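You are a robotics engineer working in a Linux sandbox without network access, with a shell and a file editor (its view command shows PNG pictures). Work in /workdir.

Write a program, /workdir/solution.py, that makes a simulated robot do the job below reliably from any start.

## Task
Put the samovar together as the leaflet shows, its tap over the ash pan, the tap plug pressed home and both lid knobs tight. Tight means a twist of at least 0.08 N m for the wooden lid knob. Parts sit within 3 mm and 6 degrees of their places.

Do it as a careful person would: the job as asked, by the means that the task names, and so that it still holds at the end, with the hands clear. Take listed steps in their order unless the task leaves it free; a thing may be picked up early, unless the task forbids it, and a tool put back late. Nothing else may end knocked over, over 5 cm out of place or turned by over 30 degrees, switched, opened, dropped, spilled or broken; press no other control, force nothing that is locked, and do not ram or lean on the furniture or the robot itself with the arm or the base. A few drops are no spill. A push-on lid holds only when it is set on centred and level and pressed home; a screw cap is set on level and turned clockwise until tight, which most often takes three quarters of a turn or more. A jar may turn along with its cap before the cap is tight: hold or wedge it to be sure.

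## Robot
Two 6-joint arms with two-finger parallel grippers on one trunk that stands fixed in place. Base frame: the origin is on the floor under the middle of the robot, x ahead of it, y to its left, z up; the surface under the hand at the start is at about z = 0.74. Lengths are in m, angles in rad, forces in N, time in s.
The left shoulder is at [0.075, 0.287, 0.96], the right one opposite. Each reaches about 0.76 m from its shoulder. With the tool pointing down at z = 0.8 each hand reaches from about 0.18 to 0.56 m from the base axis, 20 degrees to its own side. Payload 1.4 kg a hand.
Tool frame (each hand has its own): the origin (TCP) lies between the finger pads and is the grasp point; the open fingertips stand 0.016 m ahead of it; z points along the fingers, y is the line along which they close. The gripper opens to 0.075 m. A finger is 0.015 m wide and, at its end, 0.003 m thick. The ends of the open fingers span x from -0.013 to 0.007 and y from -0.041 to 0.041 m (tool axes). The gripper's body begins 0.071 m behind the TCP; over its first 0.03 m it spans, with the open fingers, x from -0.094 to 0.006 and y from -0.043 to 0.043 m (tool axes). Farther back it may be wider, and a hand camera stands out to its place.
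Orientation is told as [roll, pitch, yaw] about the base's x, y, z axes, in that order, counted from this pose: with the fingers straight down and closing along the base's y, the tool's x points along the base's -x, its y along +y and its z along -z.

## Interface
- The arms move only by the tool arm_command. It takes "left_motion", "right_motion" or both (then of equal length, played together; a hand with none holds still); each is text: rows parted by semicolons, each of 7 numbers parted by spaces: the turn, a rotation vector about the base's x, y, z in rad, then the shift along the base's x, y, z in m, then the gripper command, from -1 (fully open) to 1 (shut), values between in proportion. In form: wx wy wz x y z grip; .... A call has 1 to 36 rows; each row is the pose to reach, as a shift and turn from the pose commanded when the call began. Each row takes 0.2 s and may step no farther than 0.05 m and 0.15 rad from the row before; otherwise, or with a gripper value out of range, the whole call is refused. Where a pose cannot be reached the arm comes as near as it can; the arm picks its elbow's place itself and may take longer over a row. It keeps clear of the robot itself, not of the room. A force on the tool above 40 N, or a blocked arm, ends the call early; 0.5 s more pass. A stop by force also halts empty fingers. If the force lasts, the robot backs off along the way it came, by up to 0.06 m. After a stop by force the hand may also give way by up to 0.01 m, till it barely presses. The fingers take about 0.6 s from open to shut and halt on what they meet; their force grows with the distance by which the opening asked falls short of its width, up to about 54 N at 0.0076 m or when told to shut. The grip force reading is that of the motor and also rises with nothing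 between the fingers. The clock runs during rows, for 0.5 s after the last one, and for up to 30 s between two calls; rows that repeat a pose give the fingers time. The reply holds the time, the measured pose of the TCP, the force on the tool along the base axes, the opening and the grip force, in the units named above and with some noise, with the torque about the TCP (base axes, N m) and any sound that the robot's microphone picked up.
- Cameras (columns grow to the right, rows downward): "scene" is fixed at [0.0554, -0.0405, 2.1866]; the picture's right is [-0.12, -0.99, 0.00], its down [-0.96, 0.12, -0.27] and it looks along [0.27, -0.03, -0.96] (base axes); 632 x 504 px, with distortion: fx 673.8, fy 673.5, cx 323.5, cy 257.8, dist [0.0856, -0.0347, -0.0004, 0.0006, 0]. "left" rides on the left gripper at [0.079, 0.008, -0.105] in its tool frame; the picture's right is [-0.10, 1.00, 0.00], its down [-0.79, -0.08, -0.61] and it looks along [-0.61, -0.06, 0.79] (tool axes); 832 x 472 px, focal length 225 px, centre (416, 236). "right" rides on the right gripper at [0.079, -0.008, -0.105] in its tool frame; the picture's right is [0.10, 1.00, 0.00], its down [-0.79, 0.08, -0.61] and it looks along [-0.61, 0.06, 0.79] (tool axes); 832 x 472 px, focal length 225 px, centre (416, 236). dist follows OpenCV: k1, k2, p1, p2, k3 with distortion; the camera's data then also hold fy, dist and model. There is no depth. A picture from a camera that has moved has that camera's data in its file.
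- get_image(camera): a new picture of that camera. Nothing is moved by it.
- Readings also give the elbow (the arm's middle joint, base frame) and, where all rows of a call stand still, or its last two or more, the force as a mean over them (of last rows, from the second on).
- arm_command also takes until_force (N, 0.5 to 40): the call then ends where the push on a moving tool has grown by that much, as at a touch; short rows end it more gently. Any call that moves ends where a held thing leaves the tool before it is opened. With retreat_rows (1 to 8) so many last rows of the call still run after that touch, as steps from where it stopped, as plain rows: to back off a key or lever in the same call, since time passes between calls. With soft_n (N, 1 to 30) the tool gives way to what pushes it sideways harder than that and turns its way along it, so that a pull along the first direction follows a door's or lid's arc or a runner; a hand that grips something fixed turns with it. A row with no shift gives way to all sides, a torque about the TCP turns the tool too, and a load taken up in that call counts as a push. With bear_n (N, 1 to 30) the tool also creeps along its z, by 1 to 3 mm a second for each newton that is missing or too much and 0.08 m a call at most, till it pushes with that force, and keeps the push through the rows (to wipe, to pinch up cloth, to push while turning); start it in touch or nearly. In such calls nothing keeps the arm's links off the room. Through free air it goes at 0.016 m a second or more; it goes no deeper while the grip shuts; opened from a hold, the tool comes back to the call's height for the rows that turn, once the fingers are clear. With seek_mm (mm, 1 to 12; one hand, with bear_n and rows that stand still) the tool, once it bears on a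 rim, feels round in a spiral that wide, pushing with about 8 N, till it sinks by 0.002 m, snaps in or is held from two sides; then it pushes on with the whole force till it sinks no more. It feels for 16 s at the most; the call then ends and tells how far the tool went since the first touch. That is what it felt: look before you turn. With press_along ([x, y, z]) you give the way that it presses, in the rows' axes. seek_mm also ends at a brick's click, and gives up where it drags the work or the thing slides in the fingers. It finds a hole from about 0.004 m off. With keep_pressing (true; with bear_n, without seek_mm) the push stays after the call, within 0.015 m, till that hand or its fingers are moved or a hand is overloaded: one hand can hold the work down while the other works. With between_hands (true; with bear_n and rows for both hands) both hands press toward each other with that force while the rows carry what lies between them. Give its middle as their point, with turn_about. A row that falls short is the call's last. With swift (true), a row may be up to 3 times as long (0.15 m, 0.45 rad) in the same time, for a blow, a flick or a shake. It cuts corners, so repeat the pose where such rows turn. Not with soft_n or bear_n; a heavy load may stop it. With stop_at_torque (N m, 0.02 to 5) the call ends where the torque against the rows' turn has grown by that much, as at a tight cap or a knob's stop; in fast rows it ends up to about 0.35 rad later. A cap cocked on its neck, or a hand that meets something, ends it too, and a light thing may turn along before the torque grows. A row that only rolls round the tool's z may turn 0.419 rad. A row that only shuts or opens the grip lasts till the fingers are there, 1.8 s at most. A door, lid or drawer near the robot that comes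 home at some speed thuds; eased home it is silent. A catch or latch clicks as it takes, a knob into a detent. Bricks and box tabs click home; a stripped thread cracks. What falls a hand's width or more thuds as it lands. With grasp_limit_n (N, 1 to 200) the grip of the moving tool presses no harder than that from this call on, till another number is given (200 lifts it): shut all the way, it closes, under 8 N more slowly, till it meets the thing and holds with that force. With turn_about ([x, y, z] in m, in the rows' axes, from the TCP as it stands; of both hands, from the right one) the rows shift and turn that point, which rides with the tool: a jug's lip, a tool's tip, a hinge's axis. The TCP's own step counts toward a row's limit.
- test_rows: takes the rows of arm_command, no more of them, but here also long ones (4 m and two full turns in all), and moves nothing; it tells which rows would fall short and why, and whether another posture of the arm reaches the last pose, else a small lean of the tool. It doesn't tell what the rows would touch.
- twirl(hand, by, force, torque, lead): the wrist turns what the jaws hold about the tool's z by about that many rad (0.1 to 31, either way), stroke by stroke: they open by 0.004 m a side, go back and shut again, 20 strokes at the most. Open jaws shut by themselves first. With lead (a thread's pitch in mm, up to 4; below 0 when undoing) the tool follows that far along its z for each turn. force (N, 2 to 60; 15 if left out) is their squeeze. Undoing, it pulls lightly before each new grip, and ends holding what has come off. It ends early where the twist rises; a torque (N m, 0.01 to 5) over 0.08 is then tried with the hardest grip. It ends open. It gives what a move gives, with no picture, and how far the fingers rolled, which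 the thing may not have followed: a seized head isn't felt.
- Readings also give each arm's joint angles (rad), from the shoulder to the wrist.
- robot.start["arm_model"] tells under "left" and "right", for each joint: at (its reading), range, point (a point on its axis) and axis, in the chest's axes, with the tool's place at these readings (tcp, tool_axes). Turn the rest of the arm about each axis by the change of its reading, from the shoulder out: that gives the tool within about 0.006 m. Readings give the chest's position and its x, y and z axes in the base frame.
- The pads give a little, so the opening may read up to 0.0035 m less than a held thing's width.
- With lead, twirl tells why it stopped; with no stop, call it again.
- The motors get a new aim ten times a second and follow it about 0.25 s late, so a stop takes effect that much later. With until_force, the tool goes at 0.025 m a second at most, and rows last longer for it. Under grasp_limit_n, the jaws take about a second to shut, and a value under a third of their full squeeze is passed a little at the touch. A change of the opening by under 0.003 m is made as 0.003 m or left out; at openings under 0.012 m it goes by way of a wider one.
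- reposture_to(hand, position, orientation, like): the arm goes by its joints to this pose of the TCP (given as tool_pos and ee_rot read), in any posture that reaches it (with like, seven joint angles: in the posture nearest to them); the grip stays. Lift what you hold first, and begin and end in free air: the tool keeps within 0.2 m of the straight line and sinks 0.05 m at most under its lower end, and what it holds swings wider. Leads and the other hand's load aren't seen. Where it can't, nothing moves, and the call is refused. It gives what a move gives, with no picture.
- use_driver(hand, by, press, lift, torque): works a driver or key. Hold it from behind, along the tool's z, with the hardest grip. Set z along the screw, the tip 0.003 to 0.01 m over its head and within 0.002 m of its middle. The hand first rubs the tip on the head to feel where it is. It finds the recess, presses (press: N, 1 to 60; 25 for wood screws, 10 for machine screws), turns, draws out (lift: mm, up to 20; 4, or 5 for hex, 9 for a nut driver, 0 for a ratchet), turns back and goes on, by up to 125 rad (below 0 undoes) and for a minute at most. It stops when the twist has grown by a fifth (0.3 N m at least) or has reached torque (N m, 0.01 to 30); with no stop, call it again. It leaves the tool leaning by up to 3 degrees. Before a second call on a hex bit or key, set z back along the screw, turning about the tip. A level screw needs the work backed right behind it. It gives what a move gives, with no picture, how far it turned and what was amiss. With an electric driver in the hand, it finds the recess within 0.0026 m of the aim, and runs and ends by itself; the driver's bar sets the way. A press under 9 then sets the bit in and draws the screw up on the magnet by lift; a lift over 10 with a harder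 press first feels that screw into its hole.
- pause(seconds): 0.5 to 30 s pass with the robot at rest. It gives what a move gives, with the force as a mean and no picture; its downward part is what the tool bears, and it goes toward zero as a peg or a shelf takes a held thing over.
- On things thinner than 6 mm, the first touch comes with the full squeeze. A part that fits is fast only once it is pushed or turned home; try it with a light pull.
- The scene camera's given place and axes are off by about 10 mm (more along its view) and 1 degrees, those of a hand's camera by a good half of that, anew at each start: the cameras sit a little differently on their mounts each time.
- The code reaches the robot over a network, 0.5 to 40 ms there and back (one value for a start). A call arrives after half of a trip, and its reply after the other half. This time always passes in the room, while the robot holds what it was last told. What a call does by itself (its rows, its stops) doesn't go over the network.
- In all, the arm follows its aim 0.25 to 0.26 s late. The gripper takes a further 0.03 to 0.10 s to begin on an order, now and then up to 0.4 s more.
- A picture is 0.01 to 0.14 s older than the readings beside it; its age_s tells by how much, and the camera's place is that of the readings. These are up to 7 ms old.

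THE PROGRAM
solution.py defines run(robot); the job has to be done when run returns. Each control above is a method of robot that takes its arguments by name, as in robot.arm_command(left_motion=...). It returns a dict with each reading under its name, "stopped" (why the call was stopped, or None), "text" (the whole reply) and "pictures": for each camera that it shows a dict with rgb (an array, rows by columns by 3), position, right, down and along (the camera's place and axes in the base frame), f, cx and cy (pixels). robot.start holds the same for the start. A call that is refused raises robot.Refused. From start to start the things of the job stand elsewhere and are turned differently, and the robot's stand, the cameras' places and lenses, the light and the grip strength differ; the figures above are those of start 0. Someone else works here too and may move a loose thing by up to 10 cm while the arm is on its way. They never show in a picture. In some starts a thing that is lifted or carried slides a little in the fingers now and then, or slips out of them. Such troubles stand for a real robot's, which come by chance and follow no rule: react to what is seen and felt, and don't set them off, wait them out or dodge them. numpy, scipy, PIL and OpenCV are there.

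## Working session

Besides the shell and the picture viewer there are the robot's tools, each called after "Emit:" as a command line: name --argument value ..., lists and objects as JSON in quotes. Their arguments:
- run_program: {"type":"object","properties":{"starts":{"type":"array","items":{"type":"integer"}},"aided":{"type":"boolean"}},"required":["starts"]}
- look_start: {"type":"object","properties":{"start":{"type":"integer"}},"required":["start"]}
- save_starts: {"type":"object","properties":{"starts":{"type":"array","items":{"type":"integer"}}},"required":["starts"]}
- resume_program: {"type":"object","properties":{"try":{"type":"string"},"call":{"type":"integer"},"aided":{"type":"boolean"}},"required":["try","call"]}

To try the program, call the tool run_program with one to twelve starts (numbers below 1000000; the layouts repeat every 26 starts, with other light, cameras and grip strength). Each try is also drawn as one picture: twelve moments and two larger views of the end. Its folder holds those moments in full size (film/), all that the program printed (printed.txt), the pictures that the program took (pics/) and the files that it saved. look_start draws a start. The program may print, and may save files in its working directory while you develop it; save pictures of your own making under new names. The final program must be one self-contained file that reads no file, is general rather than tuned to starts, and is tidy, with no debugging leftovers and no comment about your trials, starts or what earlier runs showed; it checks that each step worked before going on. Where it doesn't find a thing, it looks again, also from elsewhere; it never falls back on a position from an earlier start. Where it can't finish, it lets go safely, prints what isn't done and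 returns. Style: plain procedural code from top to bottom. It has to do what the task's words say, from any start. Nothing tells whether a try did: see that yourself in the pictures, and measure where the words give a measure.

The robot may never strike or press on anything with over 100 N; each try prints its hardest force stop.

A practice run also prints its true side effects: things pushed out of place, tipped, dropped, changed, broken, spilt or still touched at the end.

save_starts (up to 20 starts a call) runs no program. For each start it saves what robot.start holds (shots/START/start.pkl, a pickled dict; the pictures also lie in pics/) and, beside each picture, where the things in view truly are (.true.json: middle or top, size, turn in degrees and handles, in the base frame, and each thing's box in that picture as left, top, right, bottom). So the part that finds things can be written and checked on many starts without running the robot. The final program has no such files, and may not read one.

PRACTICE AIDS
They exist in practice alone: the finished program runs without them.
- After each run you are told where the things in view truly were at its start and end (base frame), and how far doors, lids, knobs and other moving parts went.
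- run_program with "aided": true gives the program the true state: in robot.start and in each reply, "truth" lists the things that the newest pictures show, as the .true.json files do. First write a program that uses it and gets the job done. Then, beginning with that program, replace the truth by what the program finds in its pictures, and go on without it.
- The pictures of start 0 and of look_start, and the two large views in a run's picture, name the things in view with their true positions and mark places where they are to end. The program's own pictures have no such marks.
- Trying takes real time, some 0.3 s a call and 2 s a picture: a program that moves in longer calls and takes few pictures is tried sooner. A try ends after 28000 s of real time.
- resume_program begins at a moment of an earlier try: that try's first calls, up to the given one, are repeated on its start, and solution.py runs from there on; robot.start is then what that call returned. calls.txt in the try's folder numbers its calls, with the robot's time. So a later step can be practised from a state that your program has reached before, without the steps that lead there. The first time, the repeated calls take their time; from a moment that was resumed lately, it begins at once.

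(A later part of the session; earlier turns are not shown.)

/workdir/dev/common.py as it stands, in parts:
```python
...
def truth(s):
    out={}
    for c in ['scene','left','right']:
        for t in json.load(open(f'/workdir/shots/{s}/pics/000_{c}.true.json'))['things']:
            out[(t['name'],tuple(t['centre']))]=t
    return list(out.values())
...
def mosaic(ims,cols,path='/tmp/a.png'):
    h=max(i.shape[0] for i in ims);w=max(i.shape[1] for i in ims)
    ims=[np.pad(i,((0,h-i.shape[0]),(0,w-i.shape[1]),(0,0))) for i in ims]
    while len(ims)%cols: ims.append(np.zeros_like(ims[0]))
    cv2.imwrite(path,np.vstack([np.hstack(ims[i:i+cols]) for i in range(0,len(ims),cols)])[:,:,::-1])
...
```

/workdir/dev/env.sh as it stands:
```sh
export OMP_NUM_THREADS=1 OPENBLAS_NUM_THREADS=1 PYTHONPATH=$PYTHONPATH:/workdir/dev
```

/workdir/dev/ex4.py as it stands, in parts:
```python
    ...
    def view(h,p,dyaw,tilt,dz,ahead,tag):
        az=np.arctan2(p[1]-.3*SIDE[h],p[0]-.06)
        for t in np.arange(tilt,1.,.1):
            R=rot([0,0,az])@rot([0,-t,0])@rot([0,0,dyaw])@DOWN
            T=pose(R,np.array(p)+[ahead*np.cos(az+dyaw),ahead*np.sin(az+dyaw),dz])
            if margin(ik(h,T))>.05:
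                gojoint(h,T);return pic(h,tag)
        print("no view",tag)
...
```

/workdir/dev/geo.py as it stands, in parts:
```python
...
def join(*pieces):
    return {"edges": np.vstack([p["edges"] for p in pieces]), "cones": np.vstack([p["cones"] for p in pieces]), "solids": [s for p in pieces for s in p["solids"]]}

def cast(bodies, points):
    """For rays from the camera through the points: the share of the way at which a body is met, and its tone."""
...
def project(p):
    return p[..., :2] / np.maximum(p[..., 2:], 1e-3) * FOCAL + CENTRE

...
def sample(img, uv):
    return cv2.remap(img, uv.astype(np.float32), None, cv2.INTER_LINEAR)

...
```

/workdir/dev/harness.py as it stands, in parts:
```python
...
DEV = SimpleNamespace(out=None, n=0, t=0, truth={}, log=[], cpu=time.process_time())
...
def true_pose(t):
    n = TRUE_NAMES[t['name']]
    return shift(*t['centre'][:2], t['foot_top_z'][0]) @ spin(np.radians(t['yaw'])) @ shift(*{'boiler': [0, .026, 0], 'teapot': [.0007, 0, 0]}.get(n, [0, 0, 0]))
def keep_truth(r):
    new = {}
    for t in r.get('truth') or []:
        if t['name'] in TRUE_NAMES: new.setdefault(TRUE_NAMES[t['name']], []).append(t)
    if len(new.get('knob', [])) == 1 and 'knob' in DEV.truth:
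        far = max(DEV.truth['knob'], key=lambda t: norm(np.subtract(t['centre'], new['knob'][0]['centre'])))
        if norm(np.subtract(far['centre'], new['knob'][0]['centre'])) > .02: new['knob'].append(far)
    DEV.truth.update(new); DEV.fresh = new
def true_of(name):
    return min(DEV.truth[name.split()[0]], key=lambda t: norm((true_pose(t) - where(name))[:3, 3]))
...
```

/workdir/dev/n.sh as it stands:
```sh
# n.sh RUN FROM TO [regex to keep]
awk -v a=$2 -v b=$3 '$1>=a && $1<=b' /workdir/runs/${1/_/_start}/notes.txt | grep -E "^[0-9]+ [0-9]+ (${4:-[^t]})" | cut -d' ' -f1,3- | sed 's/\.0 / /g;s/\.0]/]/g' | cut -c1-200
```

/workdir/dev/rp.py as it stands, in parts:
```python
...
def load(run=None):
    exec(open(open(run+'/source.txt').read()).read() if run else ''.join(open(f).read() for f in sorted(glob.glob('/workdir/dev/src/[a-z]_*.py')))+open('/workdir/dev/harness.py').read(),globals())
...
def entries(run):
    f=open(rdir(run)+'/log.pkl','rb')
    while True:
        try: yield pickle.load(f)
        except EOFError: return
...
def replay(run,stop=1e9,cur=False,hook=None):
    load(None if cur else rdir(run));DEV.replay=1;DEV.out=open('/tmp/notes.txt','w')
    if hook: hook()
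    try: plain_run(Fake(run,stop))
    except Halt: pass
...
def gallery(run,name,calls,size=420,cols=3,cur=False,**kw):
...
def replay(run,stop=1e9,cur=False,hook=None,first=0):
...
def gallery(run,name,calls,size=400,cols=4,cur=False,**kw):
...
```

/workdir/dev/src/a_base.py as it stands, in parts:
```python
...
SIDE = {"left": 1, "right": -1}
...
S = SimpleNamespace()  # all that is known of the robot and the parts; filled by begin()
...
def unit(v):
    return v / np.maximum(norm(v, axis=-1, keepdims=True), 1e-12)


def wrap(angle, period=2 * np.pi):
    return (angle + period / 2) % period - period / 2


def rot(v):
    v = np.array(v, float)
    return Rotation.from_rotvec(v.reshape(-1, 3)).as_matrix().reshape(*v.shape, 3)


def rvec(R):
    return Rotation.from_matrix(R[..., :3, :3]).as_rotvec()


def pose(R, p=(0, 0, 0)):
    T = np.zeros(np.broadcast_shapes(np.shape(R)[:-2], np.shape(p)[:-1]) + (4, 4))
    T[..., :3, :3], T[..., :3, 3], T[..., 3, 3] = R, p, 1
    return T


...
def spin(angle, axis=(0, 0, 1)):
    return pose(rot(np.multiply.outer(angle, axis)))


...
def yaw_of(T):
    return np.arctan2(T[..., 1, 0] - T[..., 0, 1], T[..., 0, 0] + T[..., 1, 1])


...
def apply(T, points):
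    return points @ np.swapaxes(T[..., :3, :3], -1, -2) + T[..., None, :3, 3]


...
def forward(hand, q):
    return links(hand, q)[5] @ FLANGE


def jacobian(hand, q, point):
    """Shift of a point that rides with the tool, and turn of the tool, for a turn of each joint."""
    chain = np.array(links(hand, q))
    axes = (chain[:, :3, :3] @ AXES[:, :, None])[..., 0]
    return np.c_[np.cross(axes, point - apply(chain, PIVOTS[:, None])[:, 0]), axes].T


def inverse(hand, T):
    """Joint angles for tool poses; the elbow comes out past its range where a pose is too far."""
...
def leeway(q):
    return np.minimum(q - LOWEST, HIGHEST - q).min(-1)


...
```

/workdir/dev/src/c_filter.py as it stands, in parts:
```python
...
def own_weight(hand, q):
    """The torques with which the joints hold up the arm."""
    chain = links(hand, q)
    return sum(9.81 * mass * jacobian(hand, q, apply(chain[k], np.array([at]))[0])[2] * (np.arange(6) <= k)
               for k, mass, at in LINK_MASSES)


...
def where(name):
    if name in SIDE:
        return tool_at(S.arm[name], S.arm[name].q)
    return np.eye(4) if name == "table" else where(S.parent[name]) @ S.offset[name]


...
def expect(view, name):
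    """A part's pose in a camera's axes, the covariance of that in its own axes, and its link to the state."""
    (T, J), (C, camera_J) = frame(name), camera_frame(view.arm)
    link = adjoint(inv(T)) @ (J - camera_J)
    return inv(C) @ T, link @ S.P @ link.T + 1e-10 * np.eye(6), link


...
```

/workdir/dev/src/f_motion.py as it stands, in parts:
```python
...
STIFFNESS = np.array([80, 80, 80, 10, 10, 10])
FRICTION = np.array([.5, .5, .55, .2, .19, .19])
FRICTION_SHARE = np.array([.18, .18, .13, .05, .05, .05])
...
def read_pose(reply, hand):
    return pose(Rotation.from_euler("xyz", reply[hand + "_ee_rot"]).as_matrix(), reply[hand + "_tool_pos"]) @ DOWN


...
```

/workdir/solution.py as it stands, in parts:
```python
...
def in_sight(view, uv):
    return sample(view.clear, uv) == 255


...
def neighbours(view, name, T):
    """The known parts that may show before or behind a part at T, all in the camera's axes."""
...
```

View /tmp/a.png

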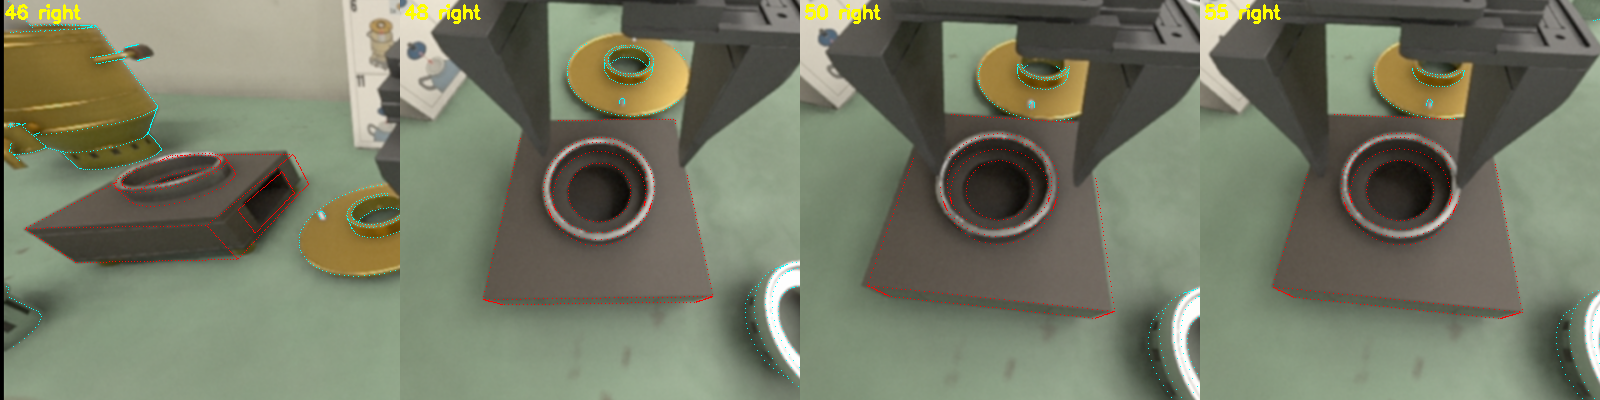

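```bash
cd /workdir/dev; . env.sh; cat > slot.py <<'X'
exec(open('rp.py').read())
out=[]
def hook():
    global track
    t0=track
    def track(view,names):
        s=t0(view,names)
        if 'pan' in S.done or S.parent.get('pan') in SIDE and S.done: raise Halt
        if s.get('firebox'):
            k=round(wrap(yaw_of(true_pose(true_of('firebox')))-yaw_of(where('firebox')))/(np.pi/2))
            T=expect(view,'firebox')[0]@spin(k*np.pi/2)
            for f in range(4):
                U=T@spin(f*np.pi/2);e=inv(U)[:3,3]-[0,-.06,.027];c=-unit(e)[1]
                if c<.1: continue
                z,x=np.mgrid[.044:.0105:34j,-.06:.06:121j];p=apply(U,np.c_[x.ravel(),np.full(x.size,-.06),z.ravel()]);uv=project(p)
                ok=in_sight(view,uv)&(cast(neighbours(view,'firebox',T),p)[0]>1)
                out.append((run,DEV.n,f,c,norm(e),(sample(view.fine,uv)*view.gain).reshape(34,121,3),ok.reshape(34,121)))
        return s
for run in sys.argv[2:]: replay(run,300,hook=hook)
pickle.dump(out,open(sys.argv[1],'wb'))
X
(python slot.py /tmp/s1.pkl 026_14 026_1 024_5 >/dev/null & python slot.py /tmp/s2.pkl 026_8 026_10 019_3 019_0 >/dev/null; wait); python - <<'X'
import pickle,numpy as np,cv2
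from common import mosaic
D=pickle.load(open('/tmp/s1.pkl','rb'))+pickle.load(open('/tmp/s2.pkl','rb'))
R=[]
for run,n,f,c,d,im,ok in D:
    L=np.log(im.mean(2)+10);L=np.where(ok,L,np.nan)[10:25]
    if ok[10:25].mean()<.7: continue
    x=np.abs(np.arange(121)-60)
    R.append((f==0,c,d,np.nanmedian(L[:,(x>38)&(x<54)])-np.nanmean(L[:,x<28]),im))
for s in (1,0):
  for lo,hi in (.1,.3),(.3,.5),(.5,.7),(.7,1):
    v=[r[3] for r in R if r[0]==s and lo<r[1]<=hi]
    if v: print(s,lo,len(v),np.percentile(v,[0,5,25,50,75,95,100]).round(2))
A=sorted([r for r in R if r[0] and r[1]>.3],key=lambda r:r[3]);B=sorted([r for r in R if not r[0] and r[1]>.3],key=lambda r:-r[3])
ims=[]
for r in A[:10]+B[:10]:
    im=cv2.resize(np.clip(r[4]*2,0,255).astype('u1'),None,fx=2,fy=2);cv2.putText(im,'%.2f c%.1f d%.2f'%(r[3],r[1],r[2]),(2,12),0,.4,(255,255,0));ims.append(im)
mosaic(ims,5)
X
```

```text
Traceback (most recent call last):
  File "/workdir/dev/slot.py", line 19, in <module>
    for run in sys.argv[2:]: replay(run,300,hook=hook)
                             ~~~~~~^^^^^^^^^^^^^^^^^^^
  File "<string>", line 68, in replay
  File "<string>", line 1696, in plain_run
AttributeError: 'function' object has no attribute 'test_rows'
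Traceback (most recent call last):
  File "/workdir/dev/slot.py", line 20, in <module>
    pickle.dump(out,open(sys.argv[1],'wb'))
    ~~~~~~~~~~~^^^^^^^^^^^^^^^^^^^^^^^^^^^^
_pickle.PicklingError: Can't pickle <function run at 0x7f4e5fa325c0>: it's not the same object as __main__.run
Traceback (most recent call last):
  File "<stdin>", line 3, in <module>
EOFError: Ran out of input
```

View /tmp/a.png

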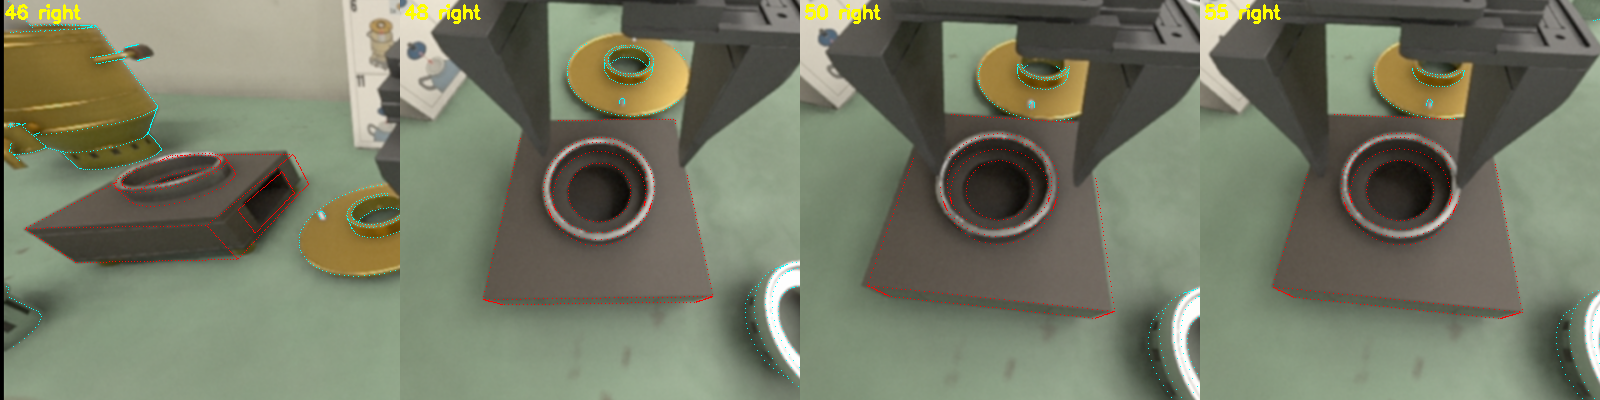

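```bash
cd /workdir/dev; . env.sh; sed -i 's/out.append((run,/out.append((RUN,/; s/for run in sys.argv\[2:\]: replay(run,/for RUN in sys.argv[2:]: replay(RUN,/' slot.py
(python slot.py /tmp/s1.pkl 026_14 026_1 024_5 >/dev/null & python slot.py /tmp/s2.pkl 026_8 026_10 >/dev/null; wait); cat > slot2.py <<'X'
import pickle,numpy as np,cv2
from common import mosaic
D=pickle.load(open('/tmp/s1.pkl','rb'))+pickle.load(open('/tmp/s2.pkl','rb'))
R=[]
for run,n,f,c,d,im,ok in D:
    L=np.log(im.mean(2)+10);L=np.where(ok,L,np.nan)[10:25]
    if ok[10:25].mean()<.7: continue
    x=np.abs(np.arange(121)-60)
    R.append((f==0,c,d,np.nanmedian(L[:,(x>38)&(x<54)])-np.nanmean(L[:,x<28]),im))
for s in (1,0):
  for lo,hi in (.1,.3),(.3,.5),(.5,.7),(.7,1):
    v=[r[3] for r in R if r[0]==s and lo<r[1]<=hi]
    if v: print(s,lo,len(v),np.percentile(v,[0,5,25,50,75,95,100]).round(2))
A=sorted([r for r in R if r[0] and r[1]>.3],key=lambda r:r[3]);B=sorted([r for r in R if not r[0] and r[1]>.3],key=lambda r:-r[3])
ims=[]
for r in A[:10]+B[:10]:
    im=cv2.resize(np.clip(r[4]*2,0,255).astype('u1'),None,fx=2,fy=2);cv2.putText(im,'%.2f c%.1f d%.2f'%(r[3],r[1],r[2]),(2,12),0,.4,(255,255,0));ims.append(im)
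mosaic(ims,5)
X
python slot2.py
```

```text
1 0.1 10 [0.26 0.28 0.33 0.34 0.44 0.59 0.65]
1 0.3 11 [0.08 0.11 0.16 0.19 0.42 0.64 0.68]
1 0.5 15 [0.2  0.24 0.43 0.63 0.7  0.72 0.73]
1 0.7 21 [0.03 0.09 0.12 0.34 0.59 0.82 0.82]
0 0.1 34 [-0.08 -0.03 -0.01  0.01  0.04  0.08  0.17]
0 0.3 33 [-0.04 -0.03 -0.01  0.    0.03  0.09  0.45]
0 0.5 34 [-0.14 -0.06 -0.02 -0.01  0.    0.02  0.02]
0 0.7 22 [-0.13 -0.04 -0.02 -0.01  0.02  0.05  0.07]
```

View /tmp/a.png

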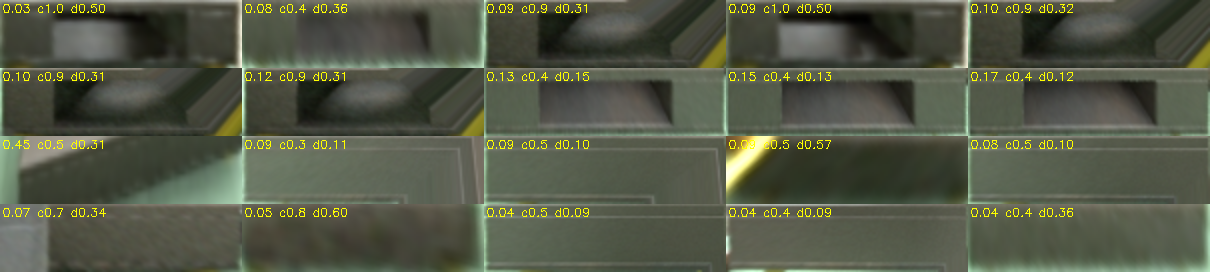

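```bash
cd /workdir/dev; . env.sh; sed -i 's/\[10:25\]/[9:20]/g; s/np.nanmedian(L\[:,(x>38)&(x<54)\])-np.nanmean(L\[:,x<28\])/np.nanpercentile(L[:,(x>38)\&(x<52)],25)-np.nanpercentile(L[:,x<31],15)/' slot2.py; python slot2.py; ./n.sh 026_1 26 330 'plan|grip|down|REPLY|TROUBLE|placed|turn|site|vantage|versus' | cut -c1-130
```

```text
1 0.1 10 [0.45 0.47 0.5  0.65 0.72 0.86 0.89]
1 0.3 11 [0.21 0.26 0.36 0.49 0.69 0.86 0.87]
1 0.5 15 [0.45 0.47 0.59 0.83 0.87 1.07 1.09]
1 0.7 18 [0.54 0.57 0.61 0.7  0.8  0.87 0.88]
0 0.1 35 [-0.1  -0.07 -0.03 -0.01  0.02  0.09  0.16]
0 0.3 33 [-0.05 -0.05 -0.03  0.    0.02  0.11  0.14]
0 0.5 34 [-0.09 -0.07 -0.01 -0.    0.01  0.06  0.13]
0 0.7 22 [-0.08 -0.08 -0.02 -0.    0.02  0.08  0.09]
26 turn lid 87.50 72.97 [-68 -68.1 -68.4]
26 turn lid 145.00 12.21 [-1.4 -1.9 -3.4]
26 turn firebox 180.00 139.60 []
26 turn teapot 0.00 0.00 [-247.5 -330.7 -334.5]
26 turn boiler 100.00 415.99 [-189.7 -308.9 -315.1]
26 turn plug 112.50 79.38 [-53.7 -75.3 -76.5]
26 site [33.1 14] -165.00 15.07 ['pan', 'knob 1']
26 plan pan 2.11 left 0.00 False [43 46] [-30 40 14 37 0 15] [23 55 -14 50 -0 -6]
28 TROUBLE the pan is not where it was
29 vantage left 0.34 57.28 0.33
32 vantage right 0.37 48.38 1.35
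34 plan pan 2.93 left 30.00 False [43 46] [-10 25 44 -4 17 30] [22 34 30 -1 -4 -6]
43 grip pan 61.50 61.40 53.00
50 down pan 0.28 0.44
55 plan knob 1 1.32 left 0.00 False [31 46] [16 26 37 28 -0 -13] [31 34 23 34 -1 2]
63 grip knob 1 22.30 23.80 53.60
70 down knob 1 0.60 0.11
75 plan firebox -0.09 right 50.00 True [33.1 14] [32 61 -24 4 -2 -1] [61 39 19 -15 12 11]
86 grip firebox 67.60 68.40 52.80
88 REPLY arm_command stopped in row 9 (right hand): the arm was blocked; the commanded pose is now the measured one ["right joints
88 TROUBLE the right arm stopped: stopped in row 9 (right hand): the arm was blocked; the commanded pose is now the measured one
93 down firebox -1.36 0.66
98 plan firebox -1.35 left 0.00 True [33.1 14] [-13 46 -7 53 0 4] [-29 32 16 43 1 1]
110 grip firebox 65.50 68.40 53.50
117 down firebox -0.45 1.40
122 placed firebox
122 vantage left 0.23 31.17 0.14
123 vantage right 0.27 36.85 0.50
127 turn firebox 0.00 0.00 [-113.5]
127 plan pan -0.30 left 25.00 True [32.2 16.3] [21 27 39 1 -4 -7] [-12 14 51 14 23 62]
140 grip pan 17.40 17.00 52.70
145 vantage right 0.28 34.41 3.10
163 versus pan true [-1.1 -123.9 16] yaw 0 tilt 1 mine [-0.6 -124.8 16.5] [0.3 0.7 0.2]
175 versus pan true [-2.3 -124.6 19] yaw 0 tilt 1 mine [-0.9 -125.5 19.6] [-0.4 0.2 0.2]
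190 versus pan true [-1.6 -125.4 13] yaw -1 tilt 1 mine [-1 -124.5 14.4] [-0.2 0.1 -0.6]
199 versus pan true [1.5 -125.3 16] yaw -0 tilt 1 mine [1.6 -124.8 16.7] [-0.3 -0.1 -0.3]
211 versus pan true [-1.9 -125.9 16] yaw -0 tilt 1 mine [-1.3 -126.3 16.3] [-0.2 -0.1 -0.2]
217 TROUBLE the pan does not go in
224 down pan 0.24 0.89
229 plan pan 1.61 left 43.00 True [32.3 15.3] [28 36 25 28 43 88] [-3 14 60 -0 40 64]
241 grip pan 17.40 17.00 53.20
246 vantage right 0.32 34.94 3.17
267 versus pan true [-2.9 -125.7 15] yaw -0 tilt 1 mine [-1.5 -125.7 15.9] [0.3 0.1 -0.4]
274 versus pan true [-1.9 -23.5 14] yaw -0 tilt 0 mine [-1.6 -23.3 13.7] [-0.6 0.1 -0.7]
277 placed pan
279 versus pan true [-1.9 -23.5 14] yaw -0 tilt 0 mine [-1 -22.5 15.3] [2.3 -0.6 -0.9]
279 plan grate -1.19 left 0.00 True [33 13] [15 62 -29 58 0 -74] [-31 32 14 45 1 -2]
291 grip grate 10.70 11.60 53.60
296 vantage right 0.27 19.74 1.21
320 versus grate true [-1.6 1.5 59] yaw -60 tilt 2 mine [-1.1 1.6 60.8] [1.2 0.9 40]
325 versus grate true [0.7 -1.2 44] yaw -61 tilt 0 mine [1.3 -0.6 44.5] [-0.1 -0 39.7]
328 placed grate
330 versus grate true [0.7 -1.2 44] yaw -61 tilt 0 mine [0.6 -0.4 44.3] [-0 0.5 0]
330 plan boiler 3.28 left 54.00 False [43 42] [6 45 -16 9 11 9] [19 -0 50 -12 3 3]
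```

```bash
cd /workdir/dev; . env.sh; cat >> rp.py <<'X'
def rel(run,name,parent,a,b):
    for i,e in enumerate(entries(run)):
        if i>b: break
        if i and e[0]=='get_image':
            keep_truth(e[2])
            if i>=a and name in DEV.fresh:
                P=true_pose(DEV.truth[parent][0]);print(i,e[1]['camera'][0],*[str((inv(P)@true_pose(t))[:3,3]*1000)+' %.0f %.0f'%(np.degrees(yaw_of(inv(P)@true_pose(t))),t['tilt']) for t in DEV.truth[name]],P[:2,3]*1000,DEV.truth[parent][0]['yaw'])
X
python - <<'X'
exec(open('rp.py').read())
load();rel('026_1','pan','firebox',163,180)
import re
# lag of commanded against measured pose
for RUN in ('026_1','026_14','026_8','026_10'):
    it=entries(RUN);st=next(it);aim={h:read_pose(st,h) for h in SIDE};res=[]
    for i,(k,kw,r) in enumerate(it,1):
        if k!='arm_command': continue
        h='left' if 'left_motion' in kw else 'right';row=np.array(kw[h+'_motion'].split(';')[-1].split(),float)
        aim[h]=pose(rot(row[:3])@aim[h][:3,:3],aim[h][:3,3]+row[3:6]);m=read_pose(r,h)
        res.append((round(norm((aim[h]-m)[:3,3])*1000),round(norm(rvec(aim[h]@inv(m))),2),i,r[h+'_force'],(r['stopped'] or '')[30:52]))
        if r['stopped'] or 'would meet' in r['text']: aim[h]=m
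    print(RUN,*[' '.join(map(str,x))+' |' for x in sorted(res)[::-1][:4]])
X
./n.sh 026_1 163 168 'follow|track (pan|firebox)'
```

```text
163 l [-1.1 -123.9 16.0] 0 1 [332.0 142.0] -165.0
165 r [-3.5 -121.2 7.0] 0 4 [332.0 141.0] -165.0
166 l [-3.5 -121.2 7.0] 0 4 [332.0 141.0] -165.0
168 r [-2.7 -129.7 15.0] -1 1 [332.0 141.0] -165.0
169 l [-2.7 -129.7 15.0] -1 1 [332.0 141.0] -165.0
171 r [-2.6 -125.6 19.0] 0 1 [332.0 141.0] -165.0
172 l [-2.6 -125.6 19.0] 0 1 [332.0 141.0] -165.0
174 r [-2.3 -124.6 19.0] 0 1 [332.0 141.0] -165.0
175 l [-2.3 -124.6 19.0] 0 1 [332.0 141.0] -165.0
177 r [10.9 -121.7 7.0] -1 3 [334.0 136.0] -164.0
178 l [9.9 -121.4 7.0] -1 3 [334.0 136.0] -164.0
180 r [0.3 -133.2 15.0] -1 0 [334.0 136.0] -164.0
026_1 196 0.47 88 [-3.5, -2.1, -1.5]  the arm was blocked;  | 150 0.38 89 [-7.4, -9.0, -13.8]  | 127 0.42 462 [2.0, 5.5, 18.2]  | 110 0.26 345 [-1.7, 0.8, -12.0]  |
026_14 115 0.26 74 [-0.3, 0.5, -19.3]  | 60 0.21 76 [9.6, 6.7, -12.9]  | 55 0.14 93 [-0.4, 0.6, -20.0]  | 52 0.93 95 [-0.5, 0.7, -1.4] : the held thing left  |
026_8 113 0.26 62 [0.7, -1.2, -18.8]  | 89 0.18 348 [0.0, -3.4, 24.4]  | 76 0.28 347 [-0.1, 2.0, 17.8]  | 67 0.13 349 [3.2, -6.4, 17.9]  |
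026_10 111 0.25 80 [5.8, -4.6, -17.5]  | 94 0.33 248 [1.4, 2.0, 18.6]  | 86 0.2 183 [-1.0, -1.0, -11.6]  | 56 0.2 82 [9.9, -6.0, -14.4]  |
163 track firebox True 0.53 0.85 0.10 105.09 0.96 [-0.5 0.1 -0.1 -0.7 0.2 0.7]
163 track pan True 0.52 0.99 0.73 622.50 1.02 [0.2 -0.1 -0.1 -2.5 0.5 -1.2]
164 follow left 8 [-9 2 -4 0 54 -1] [-1 1 -1 -1 -1 -1] 0.15
165 track firebox True 0.69 0.99 0.89 1066.85 0.85 [-0.1 0.4 -0.1 -0.1 0.3 -2.9]
166 track firebox True 0.61 0.90 0.09 73.54 0.22 [0.1 0.1 0.1 0.3 -0.2 0.5]
167 follow left 8 [3 3 -4 5 1 -0] [1 1 -1 1 1 1] 0.15
168 track firebox True 0.70 0.99 0.89 1065.98 0.36 [-0 0.1 -0.1 0 0.2 -0.4]
```

```bash
cd /workdir/dev; . env.sh; python - <<'X' | tail -32
exec(open('rp.py').read())
def hook():
    global send
    s0=send
    def send(hand,aims):
        q0=S.arm[hand].q
        try: return s0(hand,aims)
        finally:
            if DEV.n in CALLS: print(DEV.n,len(aims),'aim-q0',np.degrees(aims[-1]-q0),'moved',np.degrees(S.arm[hand].q-q0),'torque',S.arm[hand].torque,S.drive[hand].lag[12])
for RUN,CALLS in ('026_1',(88,89,90)),('026_14',(74,)),('026_8',(62,)),('026_10',(80,)):
    replay(RUN,max(CALLS),hook=hook,first=70)
X
```

```text
gauge [-3.8 -1.5 1.2] median 1.7 teapot(8mm 0deg) missing []
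Trying again, since the pan is not where it was.
88 6 aim-q0 [-0.6 -11.6 -6.6 -2.3 -1.7 -0.7] moved [-0.2 -2.0 -0.7 9.1 -0.3 -0.4] torque [0.0 -19.4 -10.1 -2.8 -0.1 0.0] 1.1
Trying again, since the right arm stopped: stopped in row 9 (right hand): the arm was blocked; the commanded pose is now the measured one.
89 10 aim-q0 [21.6 -8.6 -9.0 -14.2 -4.5 -2.7] moved [21.2 -0.3 -8.0 -2.1 -3.9 -1.1] torque [0.0 -20.3 -11.0 -3.5 -0.2 0.0] 1.1
90 9 aim-q0 [0.7 5.7 -9.6 3.7 3.9 -2.8] moved [0.0 0.0 0.0 0.0 0.0 0.0] torque [0.0 -20.3 -11.0 -3.5 -0.2 0.0] 1.0073165219247726
Trying again, since the fingers missed the firebox.
74 7 aim-q0 [-0.5 -9.7 -8.2 3.7 -1.8 -0.6] moved [-0.1 -1.9 -3.0 5.7 -0.5 -0.1] torque [0.0 -17.9 -9.3 -1.7 -0.1 0.0] 1.1
62 7 aim-q0 [0.8 -9.4 -8.6 3.5 1.8 1.0] moved [0.5 -1.4 -4.8 6.2 0.2 0.5] torque [0.0 -18.6 -9.5 -1.8 0.2 -0.0] 1.1
80 7 aim-q0 [0.5 -9.6 -7.5 3.5 0.3 1.1] moved [0.2 -1.5 -3.7 6.1 -0.1 0.3] torque [0.0 -18.1 -9.3 -1.7 -0.3 0.0] 1.1
```

```bash
cd /workdir/dev; . env.sh; grep -n "TROUBLE\|CHECKPOINT" ../runs/026_start1/notes.txt | cut -d: -f2 | cut -c1-70 | tail -11; ./n.sh 026_1 330 1050 'plan|askew' | cut -c1-130
```

```text
279 421 CHECKPOINT grate
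330 489 CHECKPOINT boiler
402 599 CHECKPOINT plug
474 694 CHECKPOINT lid
525 763 CHECKPOINT knob 1
714 1134 CHECKPOINT knob 2
842 1350 TROUBLE the fingers missed the knob 2
848 1363 TROUBLE the knob 2 is not where it was
851 1366 TROUBLE the knob 2 is not where it was
945 1576 CHECKPOINT crown
1043 1702 TROUBLE the crown does not go in
330 plan boiler 3.28 left 54.00 False [43 42] [6 45 -16 9 11 9] [19 -0 50 -12 3 3]
355 plan boiler -0.52 left 12.00 True [33 13] [17 29 -6 62 10 62] [-30 12 8 65 -10 -61]
402 plan plug -0.64 left 0.00 True [30.2 22] [3 53 -19 57 0 -110] [-13 11 26 54 0 -29]
474 plan lid -0.16 right 34.00 True [32.9 13.1] [17 49 -3 22 26 45] [55 35 -19 43 -13 -19]
525 plan knob 1 -0.98 left 0.00 True [38.2 15.1] [31 34 23 34 -0 3] [-17 21 -3 73 0 -81]
675 askew lid -2.61
696 askew boiler -3.69
714 plan knob 2 2.53 right 43.00 False [31 -2] [51 29 44 -23 -16 -17] [44 26 51 -28 -11 -11]
741 plan knob 2 -1.13 left 0.00 True [27.6 11.4] [-49 52 -10 49 1 -20] [-39 15 6 71 1 4]
926 askew lid -14.04
945 plan crown -0.96 left 12.00 True [33.1 12.9] [-41 49 -10 41 -4 -25] [-30 11 4 65 0 -2]
```

```bash
cd /workdir/dev; . env.sh; ./n.sh 026_1 770 945 'range|stroke|regrip|grip|versus (lid|knob 2)|entered|turn|TROUBLE' | cut -c1-100 | awk '$1<880 || $1>915'; python - <<'X' | tail -1
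exec(open('rp.py').read())
gallery('026_1','knob 2',[829,830,838,839,848,851],size=400,cols=4,half=130)
X
```

```text
785 versus knob 2 true [56.9 -2.7 20] yaw -55 tilt 2 mine [57.4 -1.9 20.7] [1.2 -0.9 132.7]
786 entered [-2.6 1.5 7.7]
790 versus knob 2 true [56.9 -2.7 17] yaw -55 tilt 1 mine [57.5 -2 17.5] [1 0.9 132.9]
810 versus knob 2 true [55.4 -1.2 19] yaw -57 tilt 2 mine [56 -0.1 20.5] [1.3 -0.7 131.5]
811 entered [-0.8 -0.3 4.4]
815 versus knob 2 true [56.6 -0.5 13] yaw -57 tilt 0 mine [56.7 -0.1 13.9] [-0.3 0.3 131.4]
816 range [-79.2 46.8 155.7]
817 stroke 108.86 4.36 0.58 0.12
823 regrip [-3.3 -8.8 20.4]
823 versus lid true [-1.7 0.2 129] yaw 0 tilt 0 mine [-1.3 -0.2 128.8] [0.1 0.2 -1.6]
824 grip knob 2 22.60 23.80 53.00
826 stroke 343.77 1.13 -4.81 0.12
832 regrip [-3.8 -9 21.8]
832 versus lid true [-0 1.2 129] yaw 1 tilt 0 mine [-0.4 0.9 128.8] [0.1 0.2 1.6]
833 grip knob 2 22.60 23.80 53.30
835 stroke 578.69 1.75 -4.64 0.12
841 regrip [-3.9 -9.5 22.6]
841 versus lid true [-0.6 -0.7 129] yaw 3 tilt 0 mine [-1.1 -0.3 128.8] [0 0.2 3]
842 grip knob 2 0.00 23.80 41.30
842 TROUBLE the fingers missed the knob 2
848 TROUBLE the knob 2 is not where it was
851 TROUBLE the knob 2 is not where it was
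860 grip knob 2 22.60 23.80 52.70
860 range [-40 57.4 154.8]
861 stroke 676.09 3.65 -7.10 0.05
867 regrip [1.2 -2.3 19.6]
867 versus lid true [-0.6 -0.7 129] yaw -5 tilt 0 mine [-1.9 -1.2 128.6] [0 0.2 -4]
868 grip knob 2 22.60 23.80 52.80
869 stroke 870.90 -1.01 -10.90 0.06
875 regrip [-1.6 -6.5 17.9]
875 versus lid true [-0.3 -0 129] yaw 1 tilt 0 mine [-0.8 -0.3 128.6] [0 0.2 1.6]
876 grip knob 2 22.60 23.80 53.30
877 stroke 1065.70 -2.09 -9.83 0.09
916 stroke 1473.65 -0.32 -7.94 0.22
917 stroke 1482.81 2.19 6.84 0.48
918 stroke 1491.98 8.48 4.81 0.43
919 stroke 1501.15 12.06 13.27 0.50
926 turn boiler 0.00 0.00 [-279.3 -293.1 -309.9]
926 turn lid 0.00 0.00 [-161.7 -161.8 -163.5]
926 versus lid true [-0.3 0.2 129] yaw -13 tilt 0 mine [-0.6 0.4 128.7] [-0.1 0.1 -14]
926 versus knob 2 true [56.1 -0.9 10] yaw -57 tilt 0 mine [56.3 -0 11] [0.4 -0.2 0]
926 versus knob 2 true [56.1 -0.9 10] yaw -57 tilt 0 mine [56.3 -0 11] [0.4 -0.2 0]
936 grip lid 53.60 55.00 53.20
945 turn boiler 0.00 0.00 [-216.2 -271.9 -306.5]
945 turn lid 1.00 2.61 [-117.2 -120.7 -121]
945 versus lid true [0.6 -0 129] yaw 1 tilt 0 mine [0.2 -0.3 128.9] [0.1 -0 0.4]
945 versus knob 2 true [55.7 -0.2 10] yaw -57 tilt 0 mine [56.1 0.7 10.1] [0 -0 0]
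Trying again, since the knob 2 is not where it was.
```

View /tmp/a.png

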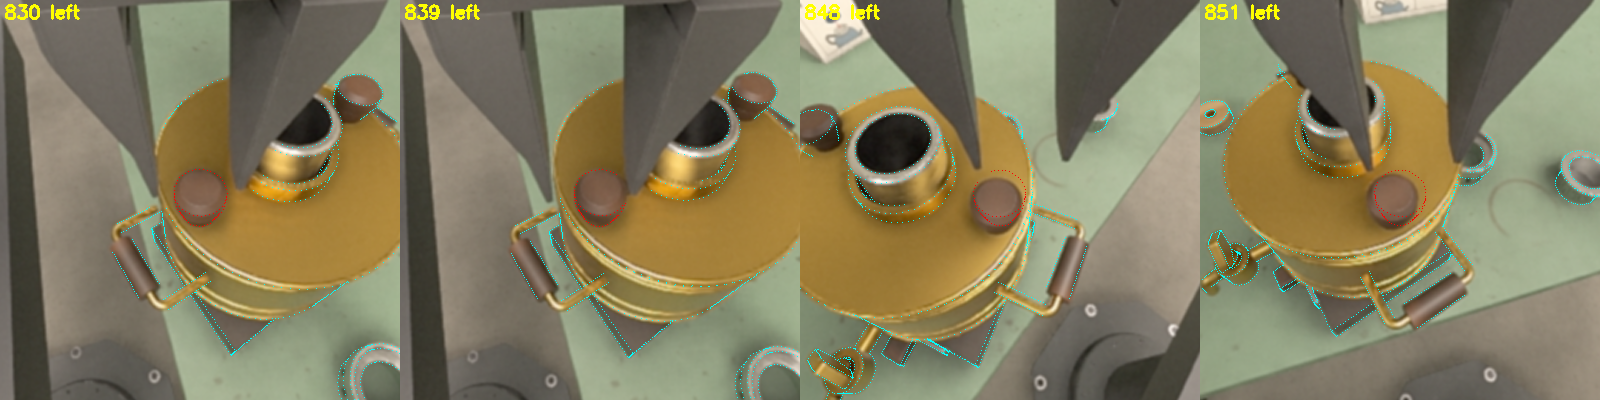

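```bash
cd /workdir/dev; . env.sh; ./n.sh 026_1 826 841 'follow'; ./n.sh 026_1 775 786 'follow|steer';  python - <<'X'
import pickle,glob,numpy as np
for f in sorted(glob.glob('../runs/026_start1/state_*.pkl'),key=lambda f:int(f.split('_')[-1][:-4]))[3:]:
    s=pickle.load(open(f,'rb'));print(f[-8:-4],(s['drive']['left'].lag[:12]*1000).round().astype(int))
X
```

```text
826 follow left 34 [-2 51 -39 44 19 -3] [1 -1 1 -1 1 1] 0.01
829 follow left 37 [-6 6 -11 8 -56 -9] [-1 -1 1 -1 1 -1] 0.01
832 follow left 7 [-1 -2 8 -5 -51 2] [-1 1 1 -1 1 -1] 0.01
835 follow left 34 [1 49 -38 44 37 -3] [1 -1 1 -1 -1 1] 0.01
838 follow left 37 [-3 2 -8 4 -56 -2] [-1 -1 1 -1 1 -1] 0.01
841 follow left 7 [0 5 3 1 -51 3] [-1 1 1 -1 1 -1] 0.01
776 steer left [4 -2.8 1.3] [-0 -0.1 -0] 5.28
777 follow left 7 [0 12 -18 1 1 -3] [0.5 1 -1 0.2 0.5 1] 0.01
779 steer left [3.5 -3.1 0.8] [0.1 0 -0] 5.13
780 follow left 7 [0 12 -14 0 0 1] [0.5 1 -1 0.3 0.5 0] 0.01
782 steer left [3 -2.7 0.2] [0.2 0.1 -0] 4.40
783 follow left 7 [2 6 -11 0 0 0] [0.5 1 -1 0.3 0.5 -0.3] 0.01
786 follow left 6 [-4 20 5 -5 0 0] [0.5 1 -0.5 0.3 0.5 -0.5] 0.01
_127 [ 10 -34 -11  23  22  -6   5 -10  -9 -17   1   0]
_279 [  9 -14 -37  82  23  10   3   2   3   2  -1  -9]
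_330 [  5 -43   7   4  12 -13   6   2   4   1   9  -6]
_402 [  1 -23 -11   6   8 -27  14   0   7  -1  22  -7]
_474 [ -1 -42  -4  11 -10 -26   6   0   4  -1  14   2]
_525 [  9 -34 -14  14  11 -12   3   0   2   0   1  -7]
_714 [ 11  -3 -34  28  26  -5   4 -14  -6 -15   1  -1]
_945 [ 11 -11 -32  24  31 -11   6 -13  -1  -7   5  -2]
```

```bash
cd /workdir/dev; . env.sh; cat > lagfit.py <<'X'
exec(open('rp.py').read())
load()
import os
def gather(RUN):
    f='/tmp/lag_%s.pkl'%RUN
    if os.path.exists(f): return pickle.load(open(f,'rb'))
    it=entries(RUN);st=next(it);aim={h:read_pose(st,h) for h in SIDE};out=[]
    Q=lambda r,h:(np.delete(r[h+"_joint angles"],2)-[0,0,np.pi/2,0,np.pi/2,0])*[-SIDE[h],1,1,1,-SIDE[h],-SIDE[h]]
    prev=st
    for i,(k,kw,r) in enumerate(it,1):
        if k!='arm_command': continue
        h='left' if 'left_motion' in kw else 'right';rows=np.array([x.split() for x in kw[h+'_motion'].split(';')],float)
        P=pose(rot(rows[:,:3])@aim[h][:3,:3],aim[h][:3,3]+rows[:,3:6]);A=inverse(h,np.r_[aim[h][None],P]);aim[h]=P[-1]
        if r['stopped'] or 'would meet' in r['text']: aim[h]=read_pose(r,h)
        else: out.append(dict(i=i,h=h,A=A,q0=Q(prev,h),q=Q(r,h),grip=max(r[h+'_grasp_force'],prev[h+'_grasp_force']),w=r[h+'_gripper_width']))
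        prev=r
    pickle.dump(out,open(f,'wb'));return out
def feats(h,q):
    T=forward(h,q);g=lambda p:9.81*jacobian(h,q,apply(T,np.array([p]))[0])[2]
    c=np.array([-.044,0,-.1]);g0=g(c)
    return np.c_[g0,*[g(c+.1*e)-g0 for e in np.eye(3)]]
if __name__=='__main__':
  np.set_printoptions(formatter={'float':lambda x:'%.2f'%x})
  for RUN in ('026_1','026_8','026_10','026_14','024_5'):
    D=gather(RUN)
    for h in SIDE:
        X=[];y=[];J=[]
        for d in D:
            if d['h']!=h or d['grip']>3: continue
            w=own_weight(h,d['q']);fr=(FRICTION+FRICTION_SHARE*abs(w))/STIFFNESS;F=feats(h,d['q'])
            for j in range(6):
                s=np.diff(d['A'][:,j]);s=s[abs(s)>2e-5]
                if not len(s): continue
                way=np.sign(s[-1]);n=np.cumprod(s[::-1]*way>0).sum();run=abs(s[-n:].sum())
                if run<5*fr[j] or leeway(d['A'][-1])<.01: continue
                e=np.eye(6)[j];X.append(np.r_[e,e*way*fr[j],w[j]/STIFFNESS[j],F[j]/STIFFNESS[j]]);y.append(d['A'][-1,j]-d['q'][j]);J.append(j)
        X,y,J=np.array(X),np.array(y),np.array(J)
        for lab,cols in ('const',range(12)),('all',range(17)),('phys',range(6,17)):
            Z=X[:,list(cols)];wt=np.ones(len(y))
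            for _ in range(10):
                b=np.linalg.lstsq(Z*wt[:,None],y*wt,rcond=None)[0];r=y-Z@b;wt=1/np.sqrt(1+(r/.004)**2)
            print(RUN,h[0],lab,np.round([1480*np.median(abs(r[J==j])) for j in range(6)],1).tolist(),b[-11:] if lab=='phys' else (b[:6]*1000).round().astype(int) if lab=='all' else '')
X
python lagfit.py
```

```text
026_1 l const [7.7, 15.8, 29.0, 21.7, 21.1, 12.4] 
026_1 l all [7.7, 12.5, 30.0, 16.5, 3.9, 12.8] [  4  15   7  47   6 -13]
026_1 l phys [9.6, 16.8, 28.8, 17.4, 23.3, 20.8] [2.16 0.89 1.11 1.23 1.73 2.03 -1.05 2.77 -0.15 -0.38 -1.81]
026_1 r const [15.5, 12.0, 21.6, 14.4, 20.5, 15.2] 
026_1 r all [15.5, 10.7, 21.4, 6.9, 4.0, 11.7] [-27  41  38 -36  -1 -31]
026_1 r phys [36.9, 13.6, 13.5, 15.7, 21.8, 33.1] [5.02 -0.25 0.85 1.55 -0.22 0.53 0.98 -2.77 -0.22 -0.12 0.73]
026_8 l const [16.1, 22.1, 39.4, 36.9, 8.2, 10.3] 
026_8 l all [16.1, 33.4, 43.2, 27.1, 3.8, 12.8] [ 15  38  31 -51  -6   5]
026_8 l phys [18.8, 38.9, 32.3, 28.9, 18.0, 10.0] [2.20 1.44 0.37 1.10 0.39 0.70 3.14 -7.43 0.16 0.04 3.75]
026_8 r const [9.2, 15.0, 22.0, 18.3, 10.9, 7.0] 
026_8 r all [9.2, 10.3, 21.9, 20.4, 3.8, 7.2] [ -2 -24  -1  32   4  13]
026_8 r phys [9.7, 25.1, 16.1, 18.8, 14.3, 10.3] [2.00 0.68 0.87 1.17 1.48 0.13 0.25 -0.15 0.06 0.01 -0.36]
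026_10 l const [1.6, 3.2, 3.7, 3.2, 2.2, 2.9] 
026_10 l all [1.6, 2.6, 3.9, 2.8, 2.0, 2.5] [ 1 -2 -2  1  2 -2]
026_10 l phys [1.8, 2.7, 3.7, 3.0, 3.0, 2.7] [1.18 1.05 1.25 0.99 0.95 0.76 -0.06 0.24 -0.00 0.00 -0.17]
026_10 r const [1.8, 2.3, 3.9, 3.0, 1.3, 2.5] 
026_10 r all [1.8, 2.6, 3.6, 2.5, 1.3, 2.3] [0 2 1 2 1 0]
026_10 r phys [1.7, 2.1, 3.8, 3.1, 1.3, 2.4] [0.94 1.02 1.12 0.84 1.08 0.82 0.07 -0.04 0.03 -0.00 -0.01]
026_14 l const [2.8, 8.1, 14.6, 13.9, 10.4, 8.8] 
026_14 l all [2.8, 4.6, 6.2, 3.9, 4.8, 8.8] [ -1  28  46   5 -11  -5]
026_14 l phys [3.7, 8.5, 13.9, 4.7, 5.4, 14.8] [1.55 0.91 1.33 0.87 0.27 0.77 -0.06 0.16 -0.18 0.16 0.03]
026_14 r const [1.2, 2.5, 4.8, 4.8, 3.6, 4.2] 
026_14 r all [1.2, 2.4, 5.0, 4.9, 2.0, 4.1] [ 1 -6 -3  0  2  4]
026_14 r phys [1.7, 2.9, 5.3, 4.9, 3.7, 6.0] [1.49 1.08 1.13 0.85 0.87 0.69 0.05 -0.05 -0.03 0.01 -0.07]
024_5 l const [1.7, 4.1, 7.7, 4.7, 2.7, 2.9] 
024_5 l all [1.7, 3.7, 7.9, 3.8, 2.4, 2.9] [ 1 -2  4 -2  1  2]
024_5 l phys [2.1, 3.5, 7.0, 3.9, 2.3, 4.4] [1.60 1.19 1.25 0.76 1.13 0.79 0.20 -0.34 0.00 -0.02 0.01]
024_5 r const [5.1, 10.0, 12.3, 10.3, 13.3, 19.2] 
024_5 r all [5.1, 9.4, 12.5, 5.8, 3.4, 18.2] [ -1 -43 -18  11  21  19]
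024_5 r phys [4.9, 26.4, 15.3, 6.5, 15.9, 28.3] [1.39 0.45 0.85 1.01 1.24 0.86 0.10 0.11 0.20 -0.02 -0.15]
```

```bash
cd /workdir/dev; . env.sh; rm /tmp/lag_*; python - <<'X'
s=open('lagfit.py').read()
s=s.replace("if r['stopped'] or 'would meet' in r['text']: aim[h]=read_pose(r,h)","if r['stopped']: aim={g:read_pose(r,g) for g in SIDE}\n        elif 'out of reach' in r['text']: print(RUN,i,[l for l in r['text'].split('\\n') if 'out of reach' in l][0][:250],len(rows))")
s=s.replace("for lab,cols in ('const',range(12)),('all',range(17)),('phys',range(6,17)):","for lab,cols in ('const',range(12)),:").replace("if lab=='all' else '')",",b[6:12])").replace("b[-11:] if lab=='phys' else ","")
s=s.replace("J.append(j)","J.append(j);QQ.append(np.r_[d['q'],way])").replace("X=[];","X=[];QQ=[];")
s+='''        if RUN=='026_10':
            QQ=np.array(QQ)
            for j in range(6):
                a=r[J==j];Q=QQ[J==j];dist=norm(Q[:,None,:6]-Q[None,:,:6],axis=2)+np.eye(len(a))*9;same=Q[:,None,6]*Q[None,:,6]>0;a=np.clip(a,-.008,.008);C=np.outer(a,a)/a.var()
                print('   ',j,[(int(m.sum()),round(float(C[m].mean()),2)) for m in ((dist<.25)&(dist>.01)&same,(dist<.25)&(dist>.01)&~same) if m.any()])
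'''
open('lagfit.py','w').write(s)
X
python lagfit.py
```

```text
026_1 l const [1.7, 2.9, 3.5, 3.5, 2.0, 3.1] [-1 -4 -4  0  0  1] [1.40 1.02 1.16 0.95 0.91 0.68]
026_1 r const [15.5, 12.0, 21.6, 14.4, 20.5, 15.2] [-27  29  31  -4  12 -30] [6.36 -0.15 0.28 0.73 -0.22 -0.81]
026_8 185 left hand out of reach, approached as far as the arm can: row 5 (row 5: the arm would meet the other arm; short by 0.008 m and 0.0 rad) 8
026_8 l const [2.2, 5.8, 25.7, 11.1, 2.2, 2.3] [  1  -3 -29  35   1   0] [1.02 1.01 1.76 0.69 0.97 0.77]
026_8 r const [1.8, 2.5, 4.8, 4.0, 2.4, 4.7] [-1 -3  0 -2  0 -3] [0.99 1.02 1.18 0.99 0.74 0.88]
026_10 l const [1.6, 3.2, 3.7, 3.2, 2.2, 2.9] [ 1 -4 -4  1  0 -1] [1.15 1.03 1.25 0.97 0.92 0.75]
    0 [(134, -0.08)]
    1 [(68, 0.06), (28, 0.27)]
    2 [(208, 0.19), (56, -0.37)]
    3 [(54, 0.15), (26, 0.24)]
    4 [(16, -0.24), (12, 0.36)]
    5 [(130, 1.75), (24, 0.0)]
026_10 r const [1.8, 2.3, 3.9, 3.0, 1.3, 2.5] [ 0 -3 -3  0  1  0] [0.94 0.99 1.13 0.88 1.05 0.82]
    0 [(204, 0.05)]
    1 [(86, 0.11), (56, 0.4)]
    2 [(70, 0.06), (92, 0.05)]
    3 [(116, -0.12), (50, 0.04)]
    4 [(56, 0.02), (54, 0.12)]
    5 [(110, -0.18), (72, 0.07)]
026_14 l const [2.4, 3.5, 4.9, 4.7, 2.5, 4.9] [ 0 -5 -5  2  2  0] [1.34 1.06 1.28 0.92 0.91 0.84]
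026_14 r const [1.2, 2.5, 4.8, 4.8, 3.6, 4.2] [ 1 -4 -1 -2  1  4] [1.52 1.06 1.12 0.84 0.88 0.70]
024_5 l const [1.7, 4.1, 7.7, 4.7, 2.7, 2.9] [ 1 -6  1 -3  0  2] [1.54 1.13 1.21 0.78 1.05 0.82]
024_5 r const [2.2, 1.8, 4.3, 3.4, 3.7, 7.6] [-1 -2 -5 -1 -2 -3] [0.78 1.00 1.29 0.90 0.87 0.99]
```

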